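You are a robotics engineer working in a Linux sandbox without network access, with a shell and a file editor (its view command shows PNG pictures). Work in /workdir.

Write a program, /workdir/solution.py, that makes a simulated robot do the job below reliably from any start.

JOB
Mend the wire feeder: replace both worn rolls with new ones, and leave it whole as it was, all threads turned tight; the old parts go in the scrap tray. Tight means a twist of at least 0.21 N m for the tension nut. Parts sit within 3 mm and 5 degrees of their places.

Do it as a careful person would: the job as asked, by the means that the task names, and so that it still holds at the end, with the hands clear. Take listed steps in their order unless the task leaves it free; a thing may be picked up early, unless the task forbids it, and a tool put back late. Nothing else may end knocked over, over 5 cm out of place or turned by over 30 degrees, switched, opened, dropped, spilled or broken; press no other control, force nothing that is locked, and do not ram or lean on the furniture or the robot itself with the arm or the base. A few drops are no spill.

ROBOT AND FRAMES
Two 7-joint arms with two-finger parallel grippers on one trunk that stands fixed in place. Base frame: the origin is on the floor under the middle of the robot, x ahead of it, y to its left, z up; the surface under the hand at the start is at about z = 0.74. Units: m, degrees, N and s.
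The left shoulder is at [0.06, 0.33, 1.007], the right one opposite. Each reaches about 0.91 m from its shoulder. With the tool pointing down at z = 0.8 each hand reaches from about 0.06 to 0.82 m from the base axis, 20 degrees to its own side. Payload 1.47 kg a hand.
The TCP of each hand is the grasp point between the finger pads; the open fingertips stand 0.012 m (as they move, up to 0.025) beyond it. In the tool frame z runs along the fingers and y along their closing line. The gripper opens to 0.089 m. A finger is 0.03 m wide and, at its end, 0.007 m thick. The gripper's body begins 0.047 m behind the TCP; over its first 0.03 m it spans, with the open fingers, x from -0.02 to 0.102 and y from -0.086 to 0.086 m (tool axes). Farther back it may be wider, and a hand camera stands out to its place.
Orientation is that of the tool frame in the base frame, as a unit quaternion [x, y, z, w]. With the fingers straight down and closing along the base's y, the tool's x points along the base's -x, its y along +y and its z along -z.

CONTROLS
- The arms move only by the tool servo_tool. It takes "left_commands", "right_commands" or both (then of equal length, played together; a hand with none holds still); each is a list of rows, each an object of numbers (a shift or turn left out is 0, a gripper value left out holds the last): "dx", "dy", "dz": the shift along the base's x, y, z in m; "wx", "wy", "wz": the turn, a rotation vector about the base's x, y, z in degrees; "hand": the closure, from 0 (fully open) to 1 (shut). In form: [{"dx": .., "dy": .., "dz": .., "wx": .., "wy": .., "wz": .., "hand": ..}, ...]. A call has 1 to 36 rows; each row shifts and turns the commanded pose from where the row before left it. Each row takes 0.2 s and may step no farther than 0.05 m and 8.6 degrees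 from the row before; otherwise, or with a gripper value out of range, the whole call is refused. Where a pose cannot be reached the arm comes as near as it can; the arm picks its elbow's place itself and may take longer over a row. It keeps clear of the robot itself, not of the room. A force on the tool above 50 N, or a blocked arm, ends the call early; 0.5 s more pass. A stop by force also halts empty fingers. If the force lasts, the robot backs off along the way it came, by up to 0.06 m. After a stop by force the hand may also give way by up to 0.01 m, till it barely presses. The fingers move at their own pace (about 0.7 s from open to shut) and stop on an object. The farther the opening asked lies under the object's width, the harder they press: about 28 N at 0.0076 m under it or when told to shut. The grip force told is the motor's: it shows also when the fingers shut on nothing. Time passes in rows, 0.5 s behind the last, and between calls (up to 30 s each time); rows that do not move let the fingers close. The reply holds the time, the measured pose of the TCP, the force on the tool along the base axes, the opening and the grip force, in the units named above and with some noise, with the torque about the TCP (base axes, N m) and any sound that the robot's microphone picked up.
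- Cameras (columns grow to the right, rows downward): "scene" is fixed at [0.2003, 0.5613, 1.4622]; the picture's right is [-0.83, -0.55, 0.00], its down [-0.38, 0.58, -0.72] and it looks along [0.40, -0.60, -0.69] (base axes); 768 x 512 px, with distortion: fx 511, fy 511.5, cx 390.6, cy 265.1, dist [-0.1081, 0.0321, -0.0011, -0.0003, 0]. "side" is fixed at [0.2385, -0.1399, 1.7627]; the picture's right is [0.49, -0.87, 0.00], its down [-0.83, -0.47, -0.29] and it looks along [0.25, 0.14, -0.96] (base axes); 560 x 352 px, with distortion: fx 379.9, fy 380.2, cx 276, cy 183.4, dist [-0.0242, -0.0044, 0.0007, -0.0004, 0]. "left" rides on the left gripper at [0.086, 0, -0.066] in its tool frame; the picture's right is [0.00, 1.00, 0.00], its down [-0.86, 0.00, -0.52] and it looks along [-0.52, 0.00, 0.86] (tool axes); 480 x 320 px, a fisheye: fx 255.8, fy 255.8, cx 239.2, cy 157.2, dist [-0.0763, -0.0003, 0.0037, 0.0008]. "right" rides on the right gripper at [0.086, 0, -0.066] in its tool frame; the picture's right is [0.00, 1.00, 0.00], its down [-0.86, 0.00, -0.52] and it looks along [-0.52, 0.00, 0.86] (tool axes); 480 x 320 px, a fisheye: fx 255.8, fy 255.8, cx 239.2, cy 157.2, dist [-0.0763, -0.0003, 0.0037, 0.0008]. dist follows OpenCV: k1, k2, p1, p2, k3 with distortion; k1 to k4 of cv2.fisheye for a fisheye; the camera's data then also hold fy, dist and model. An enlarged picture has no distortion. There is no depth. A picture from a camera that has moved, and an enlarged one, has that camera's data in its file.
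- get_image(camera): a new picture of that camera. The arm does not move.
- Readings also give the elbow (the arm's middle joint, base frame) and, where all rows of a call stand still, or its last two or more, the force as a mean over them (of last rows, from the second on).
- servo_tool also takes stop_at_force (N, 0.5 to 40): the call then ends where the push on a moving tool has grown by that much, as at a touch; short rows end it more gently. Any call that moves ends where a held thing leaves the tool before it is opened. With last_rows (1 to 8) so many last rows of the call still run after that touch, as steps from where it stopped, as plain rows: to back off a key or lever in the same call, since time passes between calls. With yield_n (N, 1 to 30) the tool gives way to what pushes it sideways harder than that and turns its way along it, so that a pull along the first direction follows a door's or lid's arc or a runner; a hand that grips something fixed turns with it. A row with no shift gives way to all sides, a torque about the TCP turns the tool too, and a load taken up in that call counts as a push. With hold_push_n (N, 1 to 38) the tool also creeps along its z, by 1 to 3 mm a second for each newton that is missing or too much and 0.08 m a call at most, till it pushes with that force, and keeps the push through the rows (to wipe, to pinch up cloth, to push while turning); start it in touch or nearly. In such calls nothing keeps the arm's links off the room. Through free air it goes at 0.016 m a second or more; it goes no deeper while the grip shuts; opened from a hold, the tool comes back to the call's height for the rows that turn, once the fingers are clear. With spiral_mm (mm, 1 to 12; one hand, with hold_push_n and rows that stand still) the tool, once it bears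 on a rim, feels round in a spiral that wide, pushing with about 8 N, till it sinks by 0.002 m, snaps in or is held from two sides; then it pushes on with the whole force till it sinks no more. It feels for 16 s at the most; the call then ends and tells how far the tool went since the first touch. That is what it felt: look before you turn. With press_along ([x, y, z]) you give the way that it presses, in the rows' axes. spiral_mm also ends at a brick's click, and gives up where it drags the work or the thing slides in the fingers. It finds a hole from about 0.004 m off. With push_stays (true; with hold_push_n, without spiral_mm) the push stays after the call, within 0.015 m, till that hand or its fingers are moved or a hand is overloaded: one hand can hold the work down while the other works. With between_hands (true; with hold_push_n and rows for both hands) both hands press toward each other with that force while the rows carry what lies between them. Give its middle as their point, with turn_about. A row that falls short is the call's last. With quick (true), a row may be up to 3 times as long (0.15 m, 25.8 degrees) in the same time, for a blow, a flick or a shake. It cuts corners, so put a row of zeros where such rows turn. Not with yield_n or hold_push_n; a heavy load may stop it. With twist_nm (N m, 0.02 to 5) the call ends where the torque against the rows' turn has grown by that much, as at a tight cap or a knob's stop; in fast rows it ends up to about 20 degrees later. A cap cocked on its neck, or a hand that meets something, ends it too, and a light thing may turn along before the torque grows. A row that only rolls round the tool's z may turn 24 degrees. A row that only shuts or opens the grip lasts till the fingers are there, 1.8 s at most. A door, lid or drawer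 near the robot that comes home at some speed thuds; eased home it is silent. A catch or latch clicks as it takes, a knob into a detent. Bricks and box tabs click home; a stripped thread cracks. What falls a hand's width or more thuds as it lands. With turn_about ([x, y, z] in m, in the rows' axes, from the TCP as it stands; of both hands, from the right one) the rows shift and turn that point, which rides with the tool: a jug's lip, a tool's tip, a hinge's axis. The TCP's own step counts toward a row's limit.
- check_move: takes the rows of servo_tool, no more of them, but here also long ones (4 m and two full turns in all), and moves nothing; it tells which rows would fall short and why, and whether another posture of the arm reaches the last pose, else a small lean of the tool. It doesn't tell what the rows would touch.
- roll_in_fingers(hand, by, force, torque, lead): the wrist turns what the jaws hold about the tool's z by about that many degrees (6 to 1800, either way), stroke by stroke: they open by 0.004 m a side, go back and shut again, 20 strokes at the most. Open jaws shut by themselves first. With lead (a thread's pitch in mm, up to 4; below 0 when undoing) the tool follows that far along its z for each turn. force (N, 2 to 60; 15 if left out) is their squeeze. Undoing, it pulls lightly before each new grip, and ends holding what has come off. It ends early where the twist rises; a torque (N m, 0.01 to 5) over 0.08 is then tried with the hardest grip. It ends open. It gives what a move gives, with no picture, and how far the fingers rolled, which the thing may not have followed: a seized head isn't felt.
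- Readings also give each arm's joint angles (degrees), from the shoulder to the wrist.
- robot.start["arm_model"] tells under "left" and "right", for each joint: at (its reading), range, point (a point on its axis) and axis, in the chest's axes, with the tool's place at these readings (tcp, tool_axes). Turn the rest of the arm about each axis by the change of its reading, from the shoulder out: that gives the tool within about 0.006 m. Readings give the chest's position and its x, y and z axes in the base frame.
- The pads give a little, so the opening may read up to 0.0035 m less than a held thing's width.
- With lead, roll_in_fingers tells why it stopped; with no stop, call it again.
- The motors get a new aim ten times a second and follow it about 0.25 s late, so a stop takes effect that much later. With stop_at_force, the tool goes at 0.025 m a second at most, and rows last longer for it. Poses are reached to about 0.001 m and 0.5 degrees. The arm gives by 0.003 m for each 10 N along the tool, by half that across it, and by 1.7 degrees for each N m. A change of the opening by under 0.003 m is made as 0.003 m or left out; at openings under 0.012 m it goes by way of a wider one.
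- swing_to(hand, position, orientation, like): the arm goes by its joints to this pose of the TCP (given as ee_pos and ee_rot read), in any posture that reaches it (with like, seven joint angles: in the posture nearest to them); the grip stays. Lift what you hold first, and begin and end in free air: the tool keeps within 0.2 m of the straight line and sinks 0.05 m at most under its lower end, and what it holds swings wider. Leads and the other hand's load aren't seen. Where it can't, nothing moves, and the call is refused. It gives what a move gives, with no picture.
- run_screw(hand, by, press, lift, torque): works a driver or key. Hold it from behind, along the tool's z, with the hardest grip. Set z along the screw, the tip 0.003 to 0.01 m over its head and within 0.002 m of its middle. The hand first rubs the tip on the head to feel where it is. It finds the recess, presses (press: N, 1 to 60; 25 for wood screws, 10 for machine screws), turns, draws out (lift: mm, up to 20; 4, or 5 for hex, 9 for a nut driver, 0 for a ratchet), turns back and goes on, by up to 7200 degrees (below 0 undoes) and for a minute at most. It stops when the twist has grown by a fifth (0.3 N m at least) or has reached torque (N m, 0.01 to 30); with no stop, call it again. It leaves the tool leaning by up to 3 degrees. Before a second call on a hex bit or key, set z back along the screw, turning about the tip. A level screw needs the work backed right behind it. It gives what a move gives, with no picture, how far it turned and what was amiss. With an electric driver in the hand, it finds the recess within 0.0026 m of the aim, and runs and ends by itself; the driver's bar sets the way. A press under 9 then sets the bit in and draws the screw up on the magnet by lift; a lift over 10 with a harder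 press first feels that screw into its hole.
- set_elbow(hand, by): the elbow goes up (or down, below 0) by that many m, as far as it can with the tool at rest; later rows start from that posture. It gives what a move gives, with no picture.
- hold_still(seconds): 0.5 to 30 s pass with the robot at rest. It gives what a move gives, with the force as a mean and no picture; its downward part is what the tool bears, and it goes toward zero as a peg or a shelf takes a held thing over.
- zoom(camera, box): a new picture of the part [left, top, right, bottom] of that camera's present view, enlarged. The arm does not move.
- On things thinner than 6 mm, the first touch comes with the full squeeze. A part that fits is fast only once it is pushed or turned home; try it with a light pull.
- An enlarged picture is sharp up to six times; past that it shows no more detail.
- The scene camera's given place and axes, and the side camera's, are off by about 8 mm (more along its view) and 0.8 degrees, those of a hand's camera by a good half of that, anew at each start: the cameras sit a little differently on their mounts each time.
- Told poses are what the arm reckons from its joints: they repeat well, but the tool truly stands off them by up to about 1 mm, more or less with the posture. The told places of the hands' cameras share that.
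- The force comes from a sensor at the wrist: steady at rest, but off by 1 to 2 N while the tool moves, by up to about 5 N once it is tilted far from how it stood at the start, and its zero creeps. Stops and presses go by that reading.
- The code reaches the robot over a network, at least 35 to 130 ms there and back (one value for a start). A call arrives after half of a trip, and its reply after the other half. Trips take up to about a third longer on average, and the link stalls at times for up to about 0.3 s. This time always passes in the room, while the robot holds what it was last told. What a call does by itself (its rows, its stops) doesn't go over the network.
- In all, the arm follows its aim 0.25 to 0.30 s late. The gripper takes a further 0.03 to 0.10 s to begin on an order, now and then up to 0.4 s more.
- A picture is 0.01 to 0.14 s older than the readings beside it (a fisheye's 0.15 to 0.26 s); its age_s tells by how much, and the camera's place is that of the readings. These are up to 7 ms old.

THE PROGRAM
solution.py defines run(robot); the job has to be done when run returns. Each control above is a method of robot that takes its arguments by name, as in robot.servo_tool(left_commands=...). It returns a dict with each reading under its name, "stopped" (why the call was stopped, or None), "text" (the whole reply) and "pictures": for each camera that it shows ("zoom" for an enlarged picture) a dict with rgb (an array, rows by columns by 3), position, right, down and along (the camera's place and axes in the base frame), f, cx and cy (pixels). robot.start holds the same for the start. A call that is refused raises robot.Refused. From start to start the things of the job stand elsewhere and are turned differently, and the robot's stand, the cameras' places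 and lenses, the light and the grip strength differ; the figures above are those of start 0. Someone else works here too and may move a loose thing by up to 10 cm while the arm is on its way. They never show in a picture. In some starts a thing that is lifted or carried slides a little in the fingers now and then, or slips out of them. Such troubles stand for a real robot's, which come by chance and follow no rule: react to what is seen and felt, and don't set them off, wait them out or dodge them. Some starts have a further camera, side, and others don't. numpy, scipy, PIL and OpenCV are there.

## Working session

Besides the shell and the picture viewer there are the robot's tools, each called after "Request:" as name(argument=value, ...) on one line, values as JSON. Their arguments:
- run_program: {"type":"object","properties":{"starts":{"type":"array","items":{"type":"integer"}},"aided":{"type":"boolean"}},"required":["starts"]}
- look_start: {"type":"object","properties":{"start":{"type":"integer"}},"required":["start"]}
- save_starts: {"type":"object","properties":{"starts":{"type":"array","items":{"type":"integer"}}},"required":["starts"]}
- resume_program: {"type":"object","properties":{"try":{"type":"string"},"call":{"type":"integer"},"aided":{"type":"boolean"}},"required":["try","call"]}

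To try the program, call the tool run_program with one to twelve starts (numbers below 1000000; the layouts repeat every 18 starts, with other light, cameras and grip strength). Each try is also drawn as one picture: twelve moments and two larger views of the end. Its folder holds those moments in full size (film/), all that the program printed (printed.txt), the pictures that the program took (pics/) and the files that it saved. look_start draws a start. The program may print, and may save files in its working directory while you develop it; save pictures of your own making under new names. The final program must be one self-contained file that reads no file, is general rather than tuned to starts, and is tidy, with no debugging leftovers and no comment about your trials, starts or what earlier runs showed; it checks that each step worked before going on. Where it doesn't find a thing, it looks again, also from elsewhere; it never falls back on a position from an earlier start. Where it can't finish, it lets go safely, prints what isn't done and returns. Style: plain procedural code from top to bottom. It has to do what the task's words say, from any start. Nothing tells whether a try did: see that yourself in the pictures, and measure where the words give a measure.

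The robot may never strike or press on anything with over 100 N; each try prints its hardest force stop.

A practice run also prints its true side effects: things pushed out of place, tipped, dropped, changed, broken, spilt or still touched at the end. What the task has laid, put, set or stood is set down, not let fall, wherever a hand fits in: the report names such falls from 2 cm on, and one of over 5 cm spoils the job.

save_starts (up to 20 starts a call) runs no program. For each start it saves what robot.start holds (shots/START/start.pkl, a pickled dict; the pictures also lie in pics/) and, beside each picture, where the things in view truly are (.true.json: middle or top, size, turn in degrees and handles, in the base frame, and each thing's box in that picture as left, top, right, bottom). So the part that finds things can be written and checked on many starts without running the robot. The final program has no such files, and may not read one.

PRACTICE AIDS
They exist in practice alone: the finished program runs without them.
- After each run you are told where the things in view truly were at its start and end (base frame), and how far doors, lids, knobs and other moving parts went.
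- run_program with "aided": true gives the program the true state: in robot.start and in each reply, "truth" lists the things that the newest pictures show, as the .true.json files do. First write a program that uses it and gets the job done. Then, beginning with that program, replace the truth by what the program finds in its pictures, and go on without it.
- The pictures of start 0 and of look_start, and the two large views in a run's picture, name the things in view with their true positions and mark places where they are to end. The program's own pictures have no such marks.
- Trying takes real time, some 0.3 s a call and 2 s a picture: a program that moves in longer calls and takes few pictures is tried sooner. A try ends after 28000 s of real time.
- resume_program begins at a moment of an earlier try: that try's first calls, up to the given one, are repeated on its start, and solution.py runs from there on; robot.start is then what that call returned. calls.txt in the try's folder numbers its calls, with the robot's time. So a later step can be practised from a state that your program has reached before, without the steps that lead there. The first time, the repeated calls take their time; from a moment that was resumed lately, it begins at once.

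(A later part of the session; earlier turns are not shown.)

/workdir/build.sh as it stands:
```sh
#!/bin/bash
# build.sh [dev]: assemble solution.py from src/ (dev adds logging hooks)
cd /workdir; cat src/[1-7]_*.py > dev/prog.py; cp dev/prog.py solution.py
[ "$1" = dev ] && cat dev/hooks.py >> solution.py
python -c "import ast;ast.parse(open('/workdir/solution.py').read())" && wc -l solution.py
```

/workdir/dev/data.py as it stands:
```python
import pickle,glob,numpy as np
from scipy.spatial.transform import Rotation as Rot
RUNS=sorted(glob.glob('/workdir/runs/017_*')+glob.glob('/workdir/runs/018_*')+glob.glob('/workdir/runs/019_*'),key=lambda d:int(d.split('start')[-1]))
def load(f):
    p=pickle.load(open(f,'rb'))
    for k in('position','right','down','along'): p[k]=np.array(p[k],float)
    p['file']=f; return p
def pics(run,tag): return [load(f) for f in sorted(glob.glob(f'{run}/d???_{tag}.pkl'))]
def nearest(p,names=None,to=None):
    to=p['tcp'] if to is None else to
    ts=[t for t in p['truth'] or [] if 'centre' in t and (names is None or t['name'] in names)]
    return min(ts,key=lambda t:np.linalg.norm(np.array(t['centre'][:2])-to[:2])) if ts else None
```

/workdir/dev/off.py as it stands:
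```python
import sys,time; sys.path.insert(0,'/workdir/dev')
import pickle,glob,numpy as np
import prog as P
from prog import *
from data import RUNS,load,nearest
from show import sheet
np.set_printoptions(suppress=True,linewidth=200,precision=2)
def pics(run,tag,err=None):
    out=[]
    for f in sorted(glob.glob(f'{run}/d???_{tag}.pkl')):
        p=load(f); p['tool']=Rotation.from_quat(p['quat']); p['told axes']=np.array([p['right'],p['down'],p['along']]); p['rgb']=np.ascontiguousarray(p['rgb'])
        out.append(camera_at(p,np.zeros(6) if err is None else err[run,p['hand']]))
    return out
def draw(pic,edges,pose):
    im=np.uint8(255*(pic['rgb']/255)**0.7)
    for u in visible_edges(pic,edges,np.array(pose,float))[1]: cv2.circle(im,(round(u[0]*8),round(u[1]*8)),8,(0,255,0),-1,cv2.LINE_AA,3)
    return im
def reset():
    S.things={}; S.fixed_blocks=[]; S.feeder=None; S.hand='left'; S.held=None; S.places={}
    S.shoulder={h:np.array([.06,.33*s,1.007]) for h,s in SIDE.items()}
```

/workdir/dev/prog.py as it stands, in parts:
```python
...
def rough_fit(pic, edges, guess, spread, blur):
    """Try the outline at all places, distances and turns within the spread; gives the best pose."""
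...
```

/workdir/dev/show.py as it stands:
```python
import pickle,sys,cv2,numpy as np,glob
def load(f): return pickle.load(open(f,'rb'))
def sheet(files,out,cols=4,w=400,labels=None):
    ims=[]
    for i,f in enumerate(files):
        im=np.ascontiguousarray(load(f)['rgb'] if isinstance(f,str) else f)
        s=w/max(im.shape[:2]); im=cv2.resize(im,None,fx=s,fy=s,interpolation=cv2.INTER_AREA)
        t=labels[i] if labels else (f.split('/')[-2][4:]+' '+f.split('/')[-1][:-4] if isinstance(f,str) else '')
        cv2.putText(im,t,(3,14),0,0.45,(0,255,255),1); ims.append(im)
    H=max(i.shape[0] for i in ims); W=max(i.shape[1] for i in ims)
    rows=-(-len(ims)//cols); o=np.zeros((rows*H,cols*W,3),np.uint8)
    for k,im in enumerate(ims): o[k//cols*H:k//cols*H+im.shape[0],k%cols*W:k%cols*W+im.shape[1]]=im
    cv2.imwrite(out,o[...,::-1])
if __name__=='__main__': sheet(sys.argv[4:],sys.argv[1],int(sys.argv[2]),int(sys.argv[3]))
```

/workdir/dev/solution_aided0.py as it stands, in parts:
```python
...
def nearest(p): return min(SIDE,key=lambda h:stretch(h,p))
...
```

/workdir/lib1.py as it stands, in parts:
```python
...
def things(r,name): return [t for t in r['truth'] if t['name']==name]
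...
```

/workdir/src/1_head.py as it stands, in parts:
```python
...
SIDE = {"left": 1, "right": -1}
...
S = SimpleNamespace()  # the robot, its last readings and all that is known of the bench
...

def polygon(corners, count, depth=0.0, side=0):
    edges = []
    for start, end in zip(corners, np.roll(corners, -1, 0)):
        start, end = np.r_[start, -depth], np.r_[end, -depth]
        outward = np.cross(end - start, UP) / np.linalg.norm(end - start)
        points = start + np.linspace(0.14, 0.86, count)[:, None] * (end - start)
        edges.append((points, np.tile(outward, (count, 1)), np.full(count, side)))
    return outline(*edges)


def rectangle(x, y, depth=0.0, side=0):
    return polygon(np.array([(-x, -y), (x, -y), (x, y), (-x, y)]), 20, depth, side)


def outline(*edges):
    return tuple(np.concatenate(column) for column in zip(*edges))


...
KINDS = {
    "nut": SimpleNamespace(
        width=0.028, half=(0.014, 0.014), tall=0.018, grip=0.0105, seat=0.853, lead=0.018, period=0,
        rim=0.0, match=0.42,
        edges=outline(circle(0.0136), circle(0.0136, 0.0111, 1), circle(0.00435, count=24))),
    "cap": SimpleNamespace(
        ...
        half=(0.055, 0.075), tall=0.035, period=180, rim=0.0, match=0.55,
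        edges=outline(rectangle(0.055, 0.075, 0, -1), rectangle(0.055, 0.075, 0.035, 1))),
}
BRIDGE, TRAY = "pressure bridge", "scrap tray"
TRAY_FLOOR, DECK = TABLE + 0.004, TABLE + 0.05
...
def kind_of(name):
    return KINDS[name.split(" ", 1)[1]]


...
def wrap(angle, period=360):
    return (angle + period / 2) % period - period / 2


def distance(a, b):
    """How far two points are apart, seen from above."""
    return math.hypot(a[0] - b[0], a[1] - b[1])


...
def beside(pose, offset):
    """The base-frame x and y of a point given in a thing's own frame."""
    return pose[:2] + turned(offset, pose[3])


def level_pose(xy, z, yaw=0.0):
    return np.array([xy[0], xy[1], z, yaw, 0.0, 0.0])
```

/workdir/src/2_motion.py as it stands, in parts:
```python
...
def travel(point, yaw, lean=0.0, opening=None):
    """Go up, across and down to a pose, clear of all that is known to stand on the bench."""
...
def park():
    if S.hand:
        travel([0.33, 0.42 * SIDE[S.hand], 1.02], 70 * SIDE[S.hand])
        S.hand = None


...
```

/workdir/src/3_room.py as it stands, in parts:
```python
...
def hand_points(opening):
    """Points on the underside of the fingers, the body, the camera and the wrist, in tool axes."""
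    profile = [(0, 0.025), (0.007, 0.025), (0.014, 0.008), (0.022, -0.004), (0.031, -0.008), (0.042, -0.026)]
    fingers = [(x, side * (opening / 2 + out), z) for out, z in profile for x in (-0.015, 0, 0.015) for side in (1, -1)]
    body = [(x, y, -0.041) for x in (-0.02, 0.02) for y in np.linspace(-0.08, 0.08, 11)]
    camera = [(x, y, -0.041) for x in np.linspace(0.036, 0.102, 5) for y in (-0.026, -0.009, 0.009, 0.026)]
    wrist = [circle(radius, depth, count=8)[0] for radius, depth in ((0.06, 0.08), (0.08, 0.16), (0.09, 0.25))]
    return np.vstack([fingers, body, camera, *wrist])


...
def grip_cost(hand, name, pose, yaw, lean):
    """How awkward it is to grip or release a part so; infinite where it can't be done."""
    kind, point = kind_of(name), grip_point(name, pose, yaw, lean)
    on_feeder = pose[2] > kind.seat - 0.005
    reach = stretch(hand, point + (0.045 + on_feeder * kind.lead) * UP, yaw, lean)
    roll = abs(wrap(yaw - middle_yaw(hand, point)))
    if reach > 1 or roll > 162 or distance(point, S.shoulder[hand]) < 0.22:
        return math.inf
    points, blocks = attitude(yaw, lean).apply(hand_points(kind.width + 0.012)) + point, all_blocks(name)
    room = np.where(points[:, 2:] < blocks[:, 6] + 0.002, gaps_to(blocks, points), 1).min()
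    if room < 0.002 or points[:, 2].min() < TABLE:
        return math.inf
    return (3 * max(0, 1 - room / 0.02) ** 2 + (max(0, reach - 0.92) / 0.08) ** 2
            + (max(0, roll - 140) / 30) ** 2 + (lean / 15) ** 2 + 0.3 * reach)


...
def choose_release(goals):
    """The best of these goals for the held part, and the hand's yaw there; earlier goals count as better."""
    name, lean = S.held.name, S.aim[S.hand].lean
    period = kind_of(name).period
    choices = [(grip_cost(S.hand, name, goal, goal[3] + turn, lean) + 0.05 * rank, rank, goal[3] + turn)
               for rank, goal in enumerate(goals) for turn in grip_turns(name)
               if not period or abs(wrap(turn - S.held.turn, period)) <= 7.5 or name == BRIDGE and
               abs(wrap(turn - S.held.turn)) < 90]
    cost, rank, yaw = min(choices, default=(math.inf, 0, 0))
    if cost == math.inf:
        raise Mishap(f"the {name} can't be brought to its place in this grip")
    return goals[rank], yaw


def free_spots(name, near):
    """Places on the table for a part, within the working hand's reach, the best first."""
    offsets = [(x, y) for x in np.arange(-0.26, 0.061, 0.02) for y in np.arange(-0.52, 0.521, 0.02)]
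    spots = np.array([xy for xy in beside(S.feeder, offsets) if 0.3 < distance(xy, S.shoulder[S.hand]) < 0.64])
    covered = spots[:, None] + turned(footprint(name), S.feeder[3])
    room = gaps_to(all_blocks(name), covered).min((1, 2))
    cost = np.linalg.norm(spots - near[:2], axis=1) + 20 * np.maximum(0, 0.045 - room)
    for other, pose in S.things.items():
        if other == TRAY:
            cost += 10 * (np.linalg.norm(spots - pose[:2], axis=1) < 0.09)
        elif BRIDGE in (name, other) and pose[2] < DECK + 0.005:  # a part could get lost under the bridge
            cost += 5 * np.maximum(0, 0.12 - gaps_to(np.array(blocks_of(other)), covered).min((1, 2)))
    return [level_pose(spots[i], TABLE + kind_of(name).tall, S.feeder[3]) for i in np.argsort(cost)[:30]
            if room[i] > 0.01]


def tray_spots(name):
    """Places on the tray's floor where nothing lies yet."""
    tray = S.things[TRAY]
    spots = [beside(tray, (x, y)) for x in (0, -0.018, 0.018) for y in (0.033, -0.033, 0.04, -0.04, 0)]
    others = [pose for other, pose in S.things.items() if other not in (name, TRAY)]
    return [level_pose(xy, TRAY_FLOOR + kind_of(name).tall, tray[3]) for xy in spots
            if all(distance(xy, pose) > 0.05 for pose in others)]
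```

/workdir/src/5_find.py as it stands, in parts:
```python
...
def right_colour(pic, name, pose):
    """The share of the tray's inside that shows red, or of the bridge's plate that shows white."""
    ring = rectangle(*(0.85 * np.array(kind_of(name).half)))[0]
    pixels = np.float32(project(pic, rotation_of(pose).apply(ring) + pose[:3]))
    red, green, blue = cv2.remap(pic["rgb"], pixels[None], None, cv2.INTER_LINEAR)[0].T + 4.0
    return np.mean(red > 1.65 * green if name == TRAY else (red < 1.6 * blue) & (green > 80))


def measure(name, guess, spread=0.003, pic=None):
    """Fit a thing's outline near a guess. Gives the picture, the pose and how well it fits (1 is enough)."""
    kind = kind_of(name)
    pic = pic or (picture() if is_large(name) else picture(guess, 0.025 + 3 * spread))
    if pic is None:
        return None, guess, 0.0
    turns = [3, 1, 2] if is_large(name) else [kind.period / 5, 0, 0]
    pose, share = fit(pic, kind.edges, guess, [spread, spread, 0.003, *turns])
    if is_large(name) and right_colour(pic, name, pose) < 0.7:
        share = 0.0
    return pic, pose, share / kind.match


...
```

View /workdir/pics/a.png

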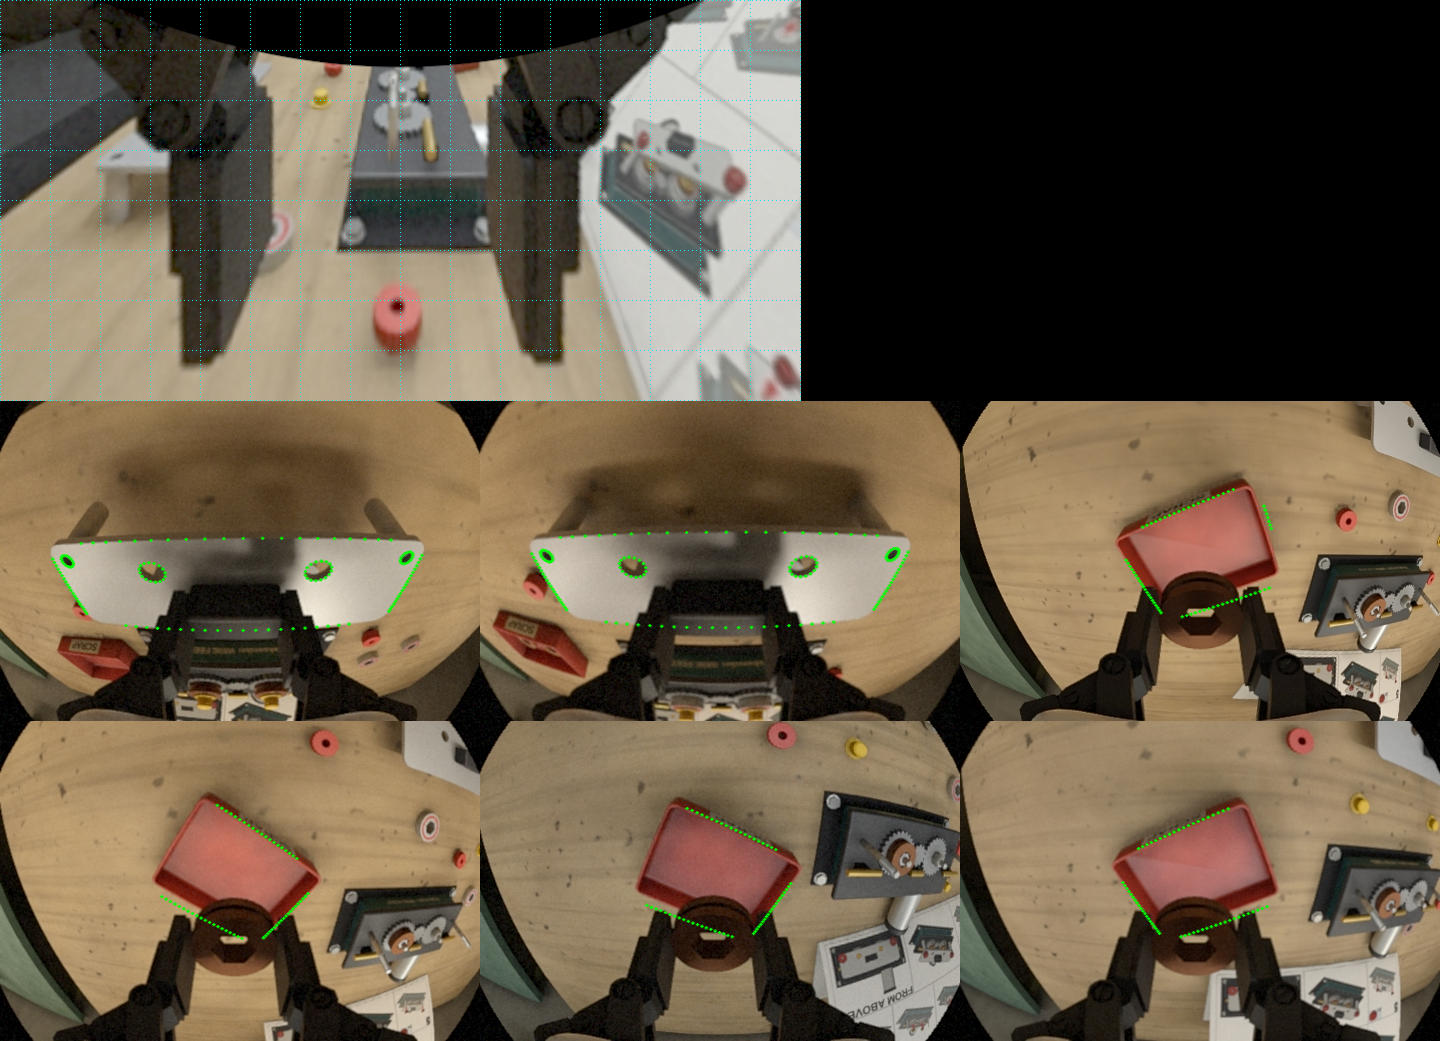

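```bash
cd /workdir/dev && cat > t14.py <<'EOF'
from off import *
T=[]
for r in RUNS[:3]:
    p=pics(r,'tray')[0]; t=nearest(p,[TRAY]); g=level_pose(t['centre'],.775,t['yaw']+90); e=KINDS['tray'].edges
    a=rough_fit(p,e,g,np.array([.004,.004,.003,3,1,2]),1); _,pose,q=measure(TRAY,g,0.004,pic=p); print(t,(a-g)*[1e3,1e3,1e3,1,1,1],(pose-g)*[1e3,1e3,1e3,1,1,1])
    T+=[draw(p,e,x)[30:270,100:380] for x in (g,a,pose)]
sheet(T[:6],'/workdir/pics/a.png',3,480)
EOF
python t14.py
```

```text
{'name': 'scrap tray', 'centre': [0.501, -0.328, 0.757], 'size': [0.15, 0.11, 0.035], 'yaw': -67.0, 'tilt': 0, 'foot_top_z': [0.74, 0.775]} [ 8.91  1.98 -2.86 -4.65  0.    0.  ] [ 6.4   6.98 -0.13 -0.04  0.27 -0.76]
{'name': 'scrap tray', 'centre': [0.584, -0.214, 0.757], 'size': [0.15, 0.11, 0.035], 'yaw': -125.0, 'tilt': 0, 'foot_top_z': [0.74, 0.775]} [  1.52 -12.17   9.14   2.33   0.     0.  ] [ 6.08 -9.84 -0.32  0.11 -0.36 -0.  ]Traceback (most recent call last):
  File "/workdir/dev/t14.py", line 4, in <module>
    p=pics(r,'tray')[0]; t=nearest(p,[TRAY]); g=level_pose(t['centre'],.775,t['yaw']+90); e=KINDS['tray'].edges
      ~~~~~~~~~~~~~~^^^
IndexError: list index out of range
```

View /workdir/pics/a.png

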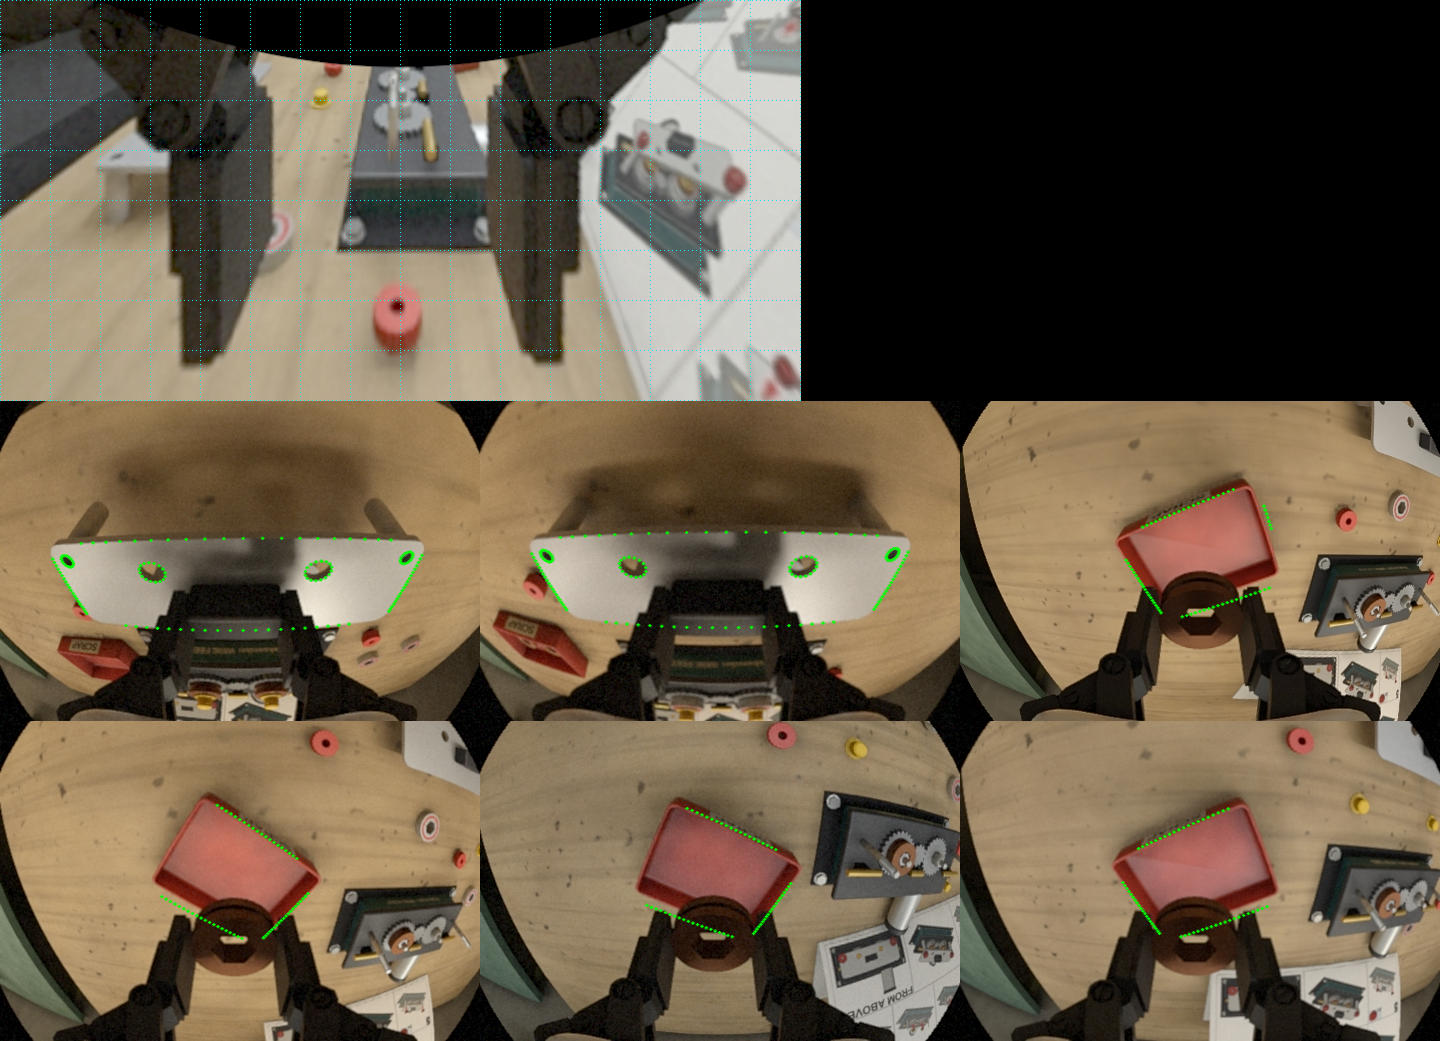

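```bash
cd /workdir && python - <<'EOF'
p='src/1_head.py'; s=open(p).read()
s=s.replace('''        edges=outline(rectangle(0.055, 0.075, 0, -1), rectangle(0.055, 0.075, 0.035, 1))),''','''        edges=rectangle(0.055, 0.075)),''')
s=s.replace('''def polygon(corners, count, depth=0.0, side=0):''','''def polygon(corners, count):''')
s=s.replace("np.r_[start, -depth], np.r_[end, -depth]","np.r_[start, 0], np.r_[end, 0]").replace("np.tile(outward, (count, 1)), np.full(count, side)))","np.tile(outward, (count, 1)), np.zeros(count)))")
s=s.replace('''def rectangle(x, y, depth=0.0, side=0):
    return polygon(np.array([(-x, -y), (x, -y), (x, y), (-x, y)]), 20, depth, side)''','''def rectangle(x, y):
    return polygon(np.array([(-x, -y), (x, -y), (x, y), (-x, y)]), 20)''')
open(p,'w').write(s)
p='src/3_room.py'; s=open(p).read()
s=s.replace("[(0, 0.025), (0.007, 0.025), (0.014, 0.008), (0.022, -0.004), (0.031, -0.008), (0.042, -0.026)]","[(0, 0.025), (0.007, 0.025), (0.012, 0.007), (0.02, -0.015), (0.03, -0.03)]")
open(p,'w').write(s)
p='src/5_find.py'; s=open(p).read()
s=s.replace("right_colour(pic, name, pose) < 0.7:","right_colour(pic, name, pose) < (0.4 if pic[\"tcp\"][2] < pose[2] + 0.09 else 0.7):")
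open(p,'w').write(s)
EOF
./build.sh dev; cd dev; python t11.py | sed 's/rolls.*//; s/B.*\] T/ T/; s/B none//g' | tail -22 | tr '\n' ';'; echo; python t13.py
```

```text
1220 solution.py
_start0  T[ 0  4 -1] ;_start1  T[-3 -4  0] ;_start2  T[0 3 0] ;_start3  T[-2 -5  0] ;_start4  T[-9 -4 -1] ;_start5  T[-4  3  1] ;_start6  T[-8  4 -2] ;_start7  T[-3 -2  0] ;_start8  T[-2 -2  0] ;_start9  T[1 3 0] ;start10  T[-4  4  0] ;start11  T[-8 -6 -1] ;start12  T[-2  3  0] ;start13  T[-3  4  0] ;start14  T[-9 -2  0] ;start15  T[-6  1  1] ;start16 B [-6  9  0  1]  T- T- T- T[-5  2 -1] ;start17  T[-3 -4  0] ;start20  T[-1 -1 -1] ;start22  T[-8 -4 -1] ;bridge near [1.36 1.43 1.53 1.79];tray near [1.   1.   1.05 1.22];Traceback (most recent call last):
  File "/workdir/dev/t13.py", line 23, in <module>
    for s in SIDE: go(s+' worn roll',lambda:tray_spots(s+' worn roll'))
                   ~~^^^^^^^^^^^^^^^^^^^^^^^^^^^^^^^^^^^^^^^^^^^^^^^^^^
  File "/workdir/dev/t13.py", line 20, in go
    goal,yaw=choose_release(goals() if goals else free_spots(name,p)); S.things[name]=goal.copy()
             ~~~~~~~~~~~~~~^^^^^^^^^^^^^^^^^^^^^^^^^^^^^^^^^^^^^^^^^^
  File "/workdir/dev/prog.py", line 415, in choose_release
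    raise Mishap(f"the {name} can't be brought to its place in this grip")
prog.Mishap: the right worn roll can't be brought to its place in this grip
```

```bash
cd /workdir && python - <<'EOF'
p='src/3_room.py'; s=open(p).read()
a=s.index('def tray_spots'); 
s=s[:a]+'''def tray_spots(name):
    """Places on the tray's floor where nothing lies yet, toward its ends so that both rolls find room."""
    tray = S.things[TRAY]
    spots = [beside(tray, (x, y)) for x in (0, -0.018, 0.018) for y in (0.03, -0.03, 0.046, -0.046)]
    others = [pose for other, pose in S.things.items() if other not in (name, TRAY)]
    return [level_pose(xy, TRAY_FLOOR + kind_of(name).tall, tray[3]) for xy in spots
            if all(distance(xy, pose) > 0.045 for pose in others)]


'''
open(p,'w').write(s)
EOF
./build.sh dev; cd dev; python t13.py
```

```text
1220 solution.py
_start0 nut:l0/90 nut:r0/90 brid:r0/180[ 0.36 -0.45]0.20 cap:r0/90 cap:r0/90 worn:r0/75 worn:r0/105 new :r0/120 new :l0/0 cap:l0/15 cap:r0/60 brid:r0/180 nut:l0/45 nut:r0/75 3
_start1 nut:l0/90 nut:r0/90 brid:l-10/180[0.46 0.39]0.14 cap:l0/90 cap:l-10/180 worn:r-10/240 worn:r0/105 new :l0/0 new :l0/60 cap:l0/15 cap:l0/0 brid:l-10/180 nut:l0/210 nut:r0/75 3
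_start2 nut:l0/90 nut:l0/270 brid:l0/180[0.33 0.19]0.13 cap:l0/90 cap:l0/90 worn:r0/255 worn:r0/105 new :l0/180 new :l0/60 cap:l0/30 cap:l0/0 brid:l0/180 nut:l0/45 nut:l0/0 3
_start3 nut:l0/90 nut:l0/90 brid:l0/180[0.38 0.36]0.14 cap:l0/90 cap:l0/90 worn:r0/255 worn:r0/105 new :l0/0 new :l0/60 cap:l0/15 cap:l0/0 brid:l0/180 nut:l0/45 nut:l0/0 3
_start4 nut:l0/90 nut:l0/90 brid:l0/180[0.33 0.19]0.14 cap:l0/90 cap:l0/90 worn:r0/255 worn:r0/105 new :l0/0 new :l0/0 cap:l0/45 cap:l0/0 brid:l0/180 nut:l0/45 nut:l0/0 3
_start5 nut:l0/90 nut:l0/90 brid:l0/180[0.34 0.12]0.13 cap:l0/90 cap:l0/90 worn:r0/255 worn:r0/105 new :l0/0 new :l0/120 cap:l0/45 cap:l0/210 brid:l0/180 nut:l0/225 nut:l0/0 3
_start6 nut:l0/270 nut:r0/90 brid:r-10/180[0.42 0.12]0.14 cap:l0/90 cap:r0/90 worn:r-10/240 worn:r0/105 new :l0/0 new :l-10/240 cap:l0/45 cap:r0/60 brid:r-10/180 nut:l0/225 nut:r0/60 2
_start7 nut:l0/90 nut:l0/90 brid:l0/180[0.45 0.39]0.14 cap:l0/90 cap:l0/90 worn:r0/255 worn:r0/105 new :l0/60 new :l0/120 cap:l0/15 cap:l0/0 brid:l0/180 nut:l0/240 nut:l0/0 3
_start8 nut:l0/270 nut:r0/90 brid:r0/180[0.31 0.04]0.14 cap:r0/90 cap:r0/90 worn:r0/255 worn:r0/105 new :l0/60 new :l0/0 cap:r0/60 cap:r0/45 brid:r0/180 nut:r0/150 nut:r0/75 3
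_start9 nut:l0/90 nut:l0/90 brid:l0/180[0.34 0.17]0.13 cap:l0/90 cap:l0/90 worn:r0/255 worn:r0/105 new :l0/0 new :l0/0 cap:l0/0 cap:l0/0 brid:l0/180 nut:l0/45 nut:l0/0 3
start10 nut:l0/90 nut:l0/90 brid:l0/180[0.4  0.44]0.14 cap:l0/90 cap:l0/90 worn:l0/255 worn:r0/105 new :l0/300 new :l0/0 cap:l0/15 cap:l0/0 brid:l0/180 nut:l0/30 nut:l0/0 3
start11 nut:l0/90 nut:l0/90 brid:l0/180[ 0.27 -0.27]0.14 cap:l0/90 cap:l0/90 worn:r0/255 worn:r0/105 new :l0/120 new :l0/0 cap:l0/15 cap:l0/0 brid:l0/180 nut:l0/45 nut:l0/0 3
start12 nut:l0/270 nut:r0/90 brid:r-10/180[ 0.42 -0.3 ]0.14 cap:l0/90 cap:r0/90 worn:r-10/240 worn:r0/105 new :l0/60 new :l-10/120 cap:l0/15 cap:r0/90 brid:r-10/180 nut:l0/15 nut:r0/75 3
start13 nut:l0/90 nut:l0/90 brid:l0/180[0.35 0.46]0.14 cap:l0/90 cap:l0/90 worn:r0/255 worn:r0/105 new :l0/0 new :l0/0 cap:l0/0 cap:l0/0 brid:l0/180 nut:l0/15 nut:l0/240 3
start14 nut:l0/90 nut:l0/90 brid:l0/180[0.63 0.49]0.14 cap:l0/90 cap:l0/90 worn:l0/75 worn:r0/105 new :l0/300 new :l0/0 cap:l0/15 cap:l0/15 brid:l0/180 nut:l0/45 nut:l0/15 3
start15 nut:l0/270 nut:r0/90 brid:r0/180[0.33 0.06]0.14 cap:r0/90 cap:r0/90 worn:r0/255 worn:r0/105 new :l0/0 new :l0/0 cap:r0/60 cap:r0/45 brid:r0/180 nut:r0/225 nut:r0/45 3
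start16 nut:l0/90 nut:r0/90 brid:r0/180[ 0.49 -0.44]0.14 cap:r0/90 cap:r0/90 worn:r0/255 worn:r0/105 new :r0/60 new :r0/240 cap:r0/75 cap:r0/75 brid:r0/180 nut:l0/45 nut:r0/60 3
start17 nut:l0/90 nut:r0/90 brid:r0/180[ 0.36 -0.39]0.14 cap:r0/90 cap:r0/90 worn:r0/75 worn:r0/105 new :l0/255 new :l0/0 cap:l0/0 cap:l0/0 brid:r0/180 nut:l0/45 nut:r0/75 3
```

```bash
cd /workdir && python - <<'EOF'
p='src/3_room.py'; s=open(p).read()
s=s.replace('''    if reach > 1 or roll > 162 or distance(point, S.shoulder[hand]) < 0.22:
''','''    if reach > 1 or roll > 162 or distance(point, S.shoulder[hand]) < 0.22 or point[1] * SIDE[hand] < -0.26:
''')
s=s.replace('''    return (3 * max(0, 1 - room / 0.02) ** 2 + (max(0, reach - 0.92) / 0.08) ** 2
            + (max(0, roll - 140) / 30) ** 2 + (lean / 15) ** 2 + 0.3 * reach)
''','''    from_behind = name == BRIDGE and abs(wrap(yaw - pose[3])) > 90  # the fingers would hide its holes
    return (3 * max(0, 1 - room / 0.02) ** 2 + (max(0, reach - 0.92) / 0.08) ** 2 + 0.5 * reach
            + (max(0, roll - 140) / 30) ** 2 + (lean / 15) ** 2 + 3 * from_behind)
''')
s=s.replace("if 0.3 < distance(xy, S.shoulder[S.hand]) < 0.64])","\n                      if 0.3 < distance(xy, S.shoulder[S.hand]) < 0.64 and xy[1] * SIDE[S.hand] > -0.16])").replace("offsets) \n","offsets)\n")
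s=s.replace("np.argsort(cost)[:30]","np.argsort(cost)[:60]").replace("0.05 * rank","0.03 * rank")
open(p,'w').write(s)
p='src/2_motion.py'; s=open(p).read()
s=s.replace("travel([0.33, 0.42 * SIDE[S.hand], 1.02], 70 * SIDE[S.hand])","travel([0.3, 0.5 * SIDE[S.hand], 1.03], 110 * SIDE[S.hand])")
open(p,'w').write(s)
EOF
./build.sh dev; cd dev; python t13.py | sed 's/nut:[^ ]* //g; s/cap:[^ ]* //g'
```

```text
1222 solution.py
_start0 brid:r0/0[ 0.34 -0.47]0.23 worn:r0/75 worn:r0/105 new :r0/120 new :l0/0 brid:r0/0 4
_start1 brid:l10/0[0.54 0.49]0.16 worn:r-10/240 worn:r0/105 new :l0/0 new :l0/60 brid:l10/0 4
_start2 brid:l0/0[0.33 0.19]0.13 worn:r0/255 worn:r0/105 new :l0/180 new :l0/60 brid:r0/0 4
_start3 brid:l0/0[0.32 0.12]0.11 worn:r0/255 worn:r0/105 new :l0/0 new :l0/60 brid:l0/0 4
_start4 brid:l0/0[0.33 0.19]0.14 worn:r0/255 worn:r0/105 new :l0/0 new :l0/0 brid:l0/0 4
_start5 brid:l0/0[0.36 0.44]0.14 worn:r0/255 worn:r0/105 new :l0/0 new :l0/120 brid:l0/0 4Traceback (most recent call last):
  File "/workdir/dev/t13.py", line 22, in <module>
    for n in('left nut','right nut',BRIDGE,'left cap','right cap'): go(n,None)
                                                                    ~~^^^^^^^^
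  File "/workdir/dev/t13.py", line 20, in go
    goal,yaw=choose_release(goals() if goals else free_spots(name,p)); S.things[name]=goal.copy()
             ~~~~~~~~~~~~~~^^^^^^^^^^^^^^^^^^^^^^^^^^^^^^^^^^^^^^^^^^
  File "/workdir/dev/prog.py", line 416, in choose_release
    raise Mishap(f"the {name} can't be brought to its place in this grip")
prog.Mishap: the pressure bridge can't be brought to its place in this grip
```

Request:
run_program(starts=[0,1])

```text
start 0: the program crashed; ended at 271 s after 206 calls; force stops 0; side effects: wf nut0 is still touched; picture: runs/020_start0/film.png
truly, at the start (base frame, m): new roll middle [0.434, -0.05, 0.747], turned -115.0 degrees; new roll middle [0.433, 0.267, 0.747], turned -46.0 degrees; pressure bridge middle [0.581, -0.05, 0.821], turned -90.0 degrees; roll cap middle [0.565, -0.01, 0.817], turned -90.0 degrees; roll cap middle [0.565, -0.09, 0.817], turned -90.0 degrees; tension nut middle [0.557, 0.042, 0.844], turned -90.0 degrees; tension nut middle [0.557, -0.142, 0.844], turned -90.0 degrees; worn roll middle [0.565, -0.01, 0.801], turned -90.0 degrees; worn roll middle [0.565, -0.09, 0.801], turned -90.0 degrees; scrap top [0.501, -0.328, 0.744], turned -67.0 degrees; scrap tray middle [0.501, -0.328, 0.757], turned -67.0 degrees; leaflet middle [0.838, -0.03, 0.873], turned -104.0 degrees
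truly, at the end (base frame, m): new roll middle [0.434, -0.05, 0.747], turned -115.0 degrees; new roll middle [0.433, 0.267, 0.747], turned -46.0 degrees; pressure bridge middle [0.581, -0.05, 0.821], turned -90.0 degrees; roll cap middle [0.565, -0.01, 0.817], turned -90.0 degrees; roll cap middle [0.565, -0.09, 0.817], turned -90.0 degrees; tension nut middle [0.562, 0.15, 0.773], turned -135.0 degrees; tension nut middle [0.557, -0.142, 0.844], turned -90.0 degrees; worn roll middle [0.565, -0.01, 0.801], turned -90.0 degrees; worn roll middle [0.565, -0.09, 0.801], turned -90.0 degrees; scrap top [0.501, -0.328, 0.744], turned -67.0 degrees; leaflet middle [0.838, -0.03, 0.873], turned -104.0 degrees; scrap tray middle [0.501, -0.328, 0.757], turned -67.0 degrees
Traceback (most recent call last):
  File "solution.py", line 1219, in run
    try: _run(robot)
         ~~~~^^^^^^^
  File "solution.py", line 1155, in run
    persist(step, name)
    ~~~~~~~^^^^^^^^^^^^
  File "solution.py", line 1174, in g
    try: r = f(*a, **k)
             ~^^^^^^^^^
  File "solution.py", line 1108, in persist
    return step(name) if name else step()
           ~~~~^^^^^^
  File "solution.py", line 996, in take_off_nut
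    put_aside(name)
    ~~~~~~~~~^^^^^^
  File "solution.py", line 979, in put_aside
    set_down(free_spots(name, start))
    ~~~~~~~~^^^^^^^^^^^^^^^^^^^^^^^^^
  File "solution.py", line 878, in set_down
    check_grip()
    ~~~~~~~~~~^^
  File "solution.py", line 1174, in g
    try: r = f(*a, **k)
             ~^^^^^^^^^
  File "solution.py", line 813, in check_grip
    due = held_pose()
  File "solution.py", line 807, in held_pose
    return level_pose(*np.split(tcp(S.hand) + tool_turn(S.hand).apply(S.held.offset), [2]), 0) + [
           ~~~~~~~~~~^^^^^^^^^^^^^^^^^^^^^^^^^^^^^^^^^^^^^^^^^^^^^^^^^^^^^^^^^^^^^^^^^^^^^^^^^
  File "solution.py", line 141, in level_pose
    return np.array([xy[0], xy[1], z, yaw, 0.0, 0.0])
           ~~~~~~~~^^^^^^^^^^^^^^^^^^^^^^^^^^^^^^^^^^
ValueError: setting an array element with a sequence. The requested array has an inhomogeneous shape after 1 dimensions. The detected shape was (6,) + inhomogeneous part.

start 1: the program crashed; ended at 279 s after 205 calls; force stops 0; side effects: wf nut0 is still touched; picture: runs/020_start1/film.png
truly, at the start (base frame, m): new roll middle [0.518, 0.037, 0.747], turned 170.0 degrees; new roll middle [0.638, 0.238, 0.747], turned 86.0 degrees; pressure bridge middle [0.681, 0.05, 0.821], turned -90.0 degrees; roll cap middle [0.665, 0.09, 0.817], turned -90.0 degrees; roll cap middle [0.665, 0.01, 0.817], turned -90.0 degrees; tension nut middle [0.657, 0.142, 0.844], turned -90.0 degrees; tension nut middle [0.657, -0.042, 0.844], turned -90.0 degrees; worn roll middle [0.665, 0.09, 0.801], turned -90.0 degrees; worn roll middle [0.665, 0.01, 0.801], turned -90.0 degrees; scrap top [0.584, -0.214, 0.744], turned -125.0 degrees; scrap tray middle [0.584, -0.214, 0.757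], turned -125.0 degrees
truly, at the end (base frame, m): new roll middle [0.518, 0.037, 0.747], turned 170.0 degrees; new roll middle [0.638, 0.238, 0.747], turned 86.0 degrees; pressure bridge middle [0.681, 0.05, 0.821], turned -90.0 degrees; roll cap middle [0.665, 0.09, 0.817], turned -90.0 degrees; roll cap middle [0.665, 0.01, 0.817], turned -90.0 degrees; tension nut middle [0.542, 0.15, 0.774], turned 32.0 degrees; tension nut middle [0.657, -0.042, 0.844], turned -90.0 degrees; worn roll middle [0.665, 0.09, 0.801], turned -90.0 degrees; worn roll middle [0.665, 0.01, 0.801], turned -90.0 degrees; scrap top [0.584, -0.214, 0.744], turned -125.0 degrees; scrap tray middle [0.584, -0.214, 0.757], turned -125.0 degrees
Traceback (most recent call last):
  File "solution.py", line 1219, in run
    try: _run(robot)
         ~~~~^^^^^^^
  File "solution.py", line 1155, in run
    persist(step, name)
    ~~~~~~~^^^^^^^^^^^^
  File "solution.py", line 1174, in g
    try: r = f(*a, **k)
             ~^^^^^^^^^
  File "solution.py", line 1108, in persist
    return step(name) if name else step()
           ~~~~^^^^^^
  File "solution.py", line 996, in take_off_nut
    put_aside(name)
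    ~~~~~~~~~^^^^^^
  File "solution.py", line 979, in put_aside
    set_down(free_spots(name, start))
    ~~~~~~~~^^^^^^^^^^^^^^^^^^^^^^^^^
  File "solution.py", line 878, in set_down
    check_grip()
    ~~~~~~~~~~^^
  File "solution.py", line 1174, in g
    try: r = f(*a, **k)
             ~^^^^^^^^^
  File "solution.py", line 813, in check_grip
    due = held_pose()
  File "solution.py", line 807, in held_pose
    return level_pose(*np.split(tcp(S.hand) + tool_turn(S.hand).apply(S.held.offset), [2]), 0) + [
           ~~~~~~~~~~^^^^^^^^^^^^^^^^^^^^^^^^^^^^^^^^^^^^^^^^^^^^^^^^^^^^^^^^^^^^^^^^^^^^^^^^^
  File "solution.py", line 141, in level_pose
    return np.array([xy[0], xy[1], z, yaw, 0.0, 0.0])
           ~~~~~~~~^^^^^^^^^^^^^^^^^^^^^^^^^^^^^^^^^^
ValueError: setting an array element with a sequence. The requested array has an inhomogeneous shape after 1 dimensions. The detected shape was (6,) + inhomogeneous part.
```

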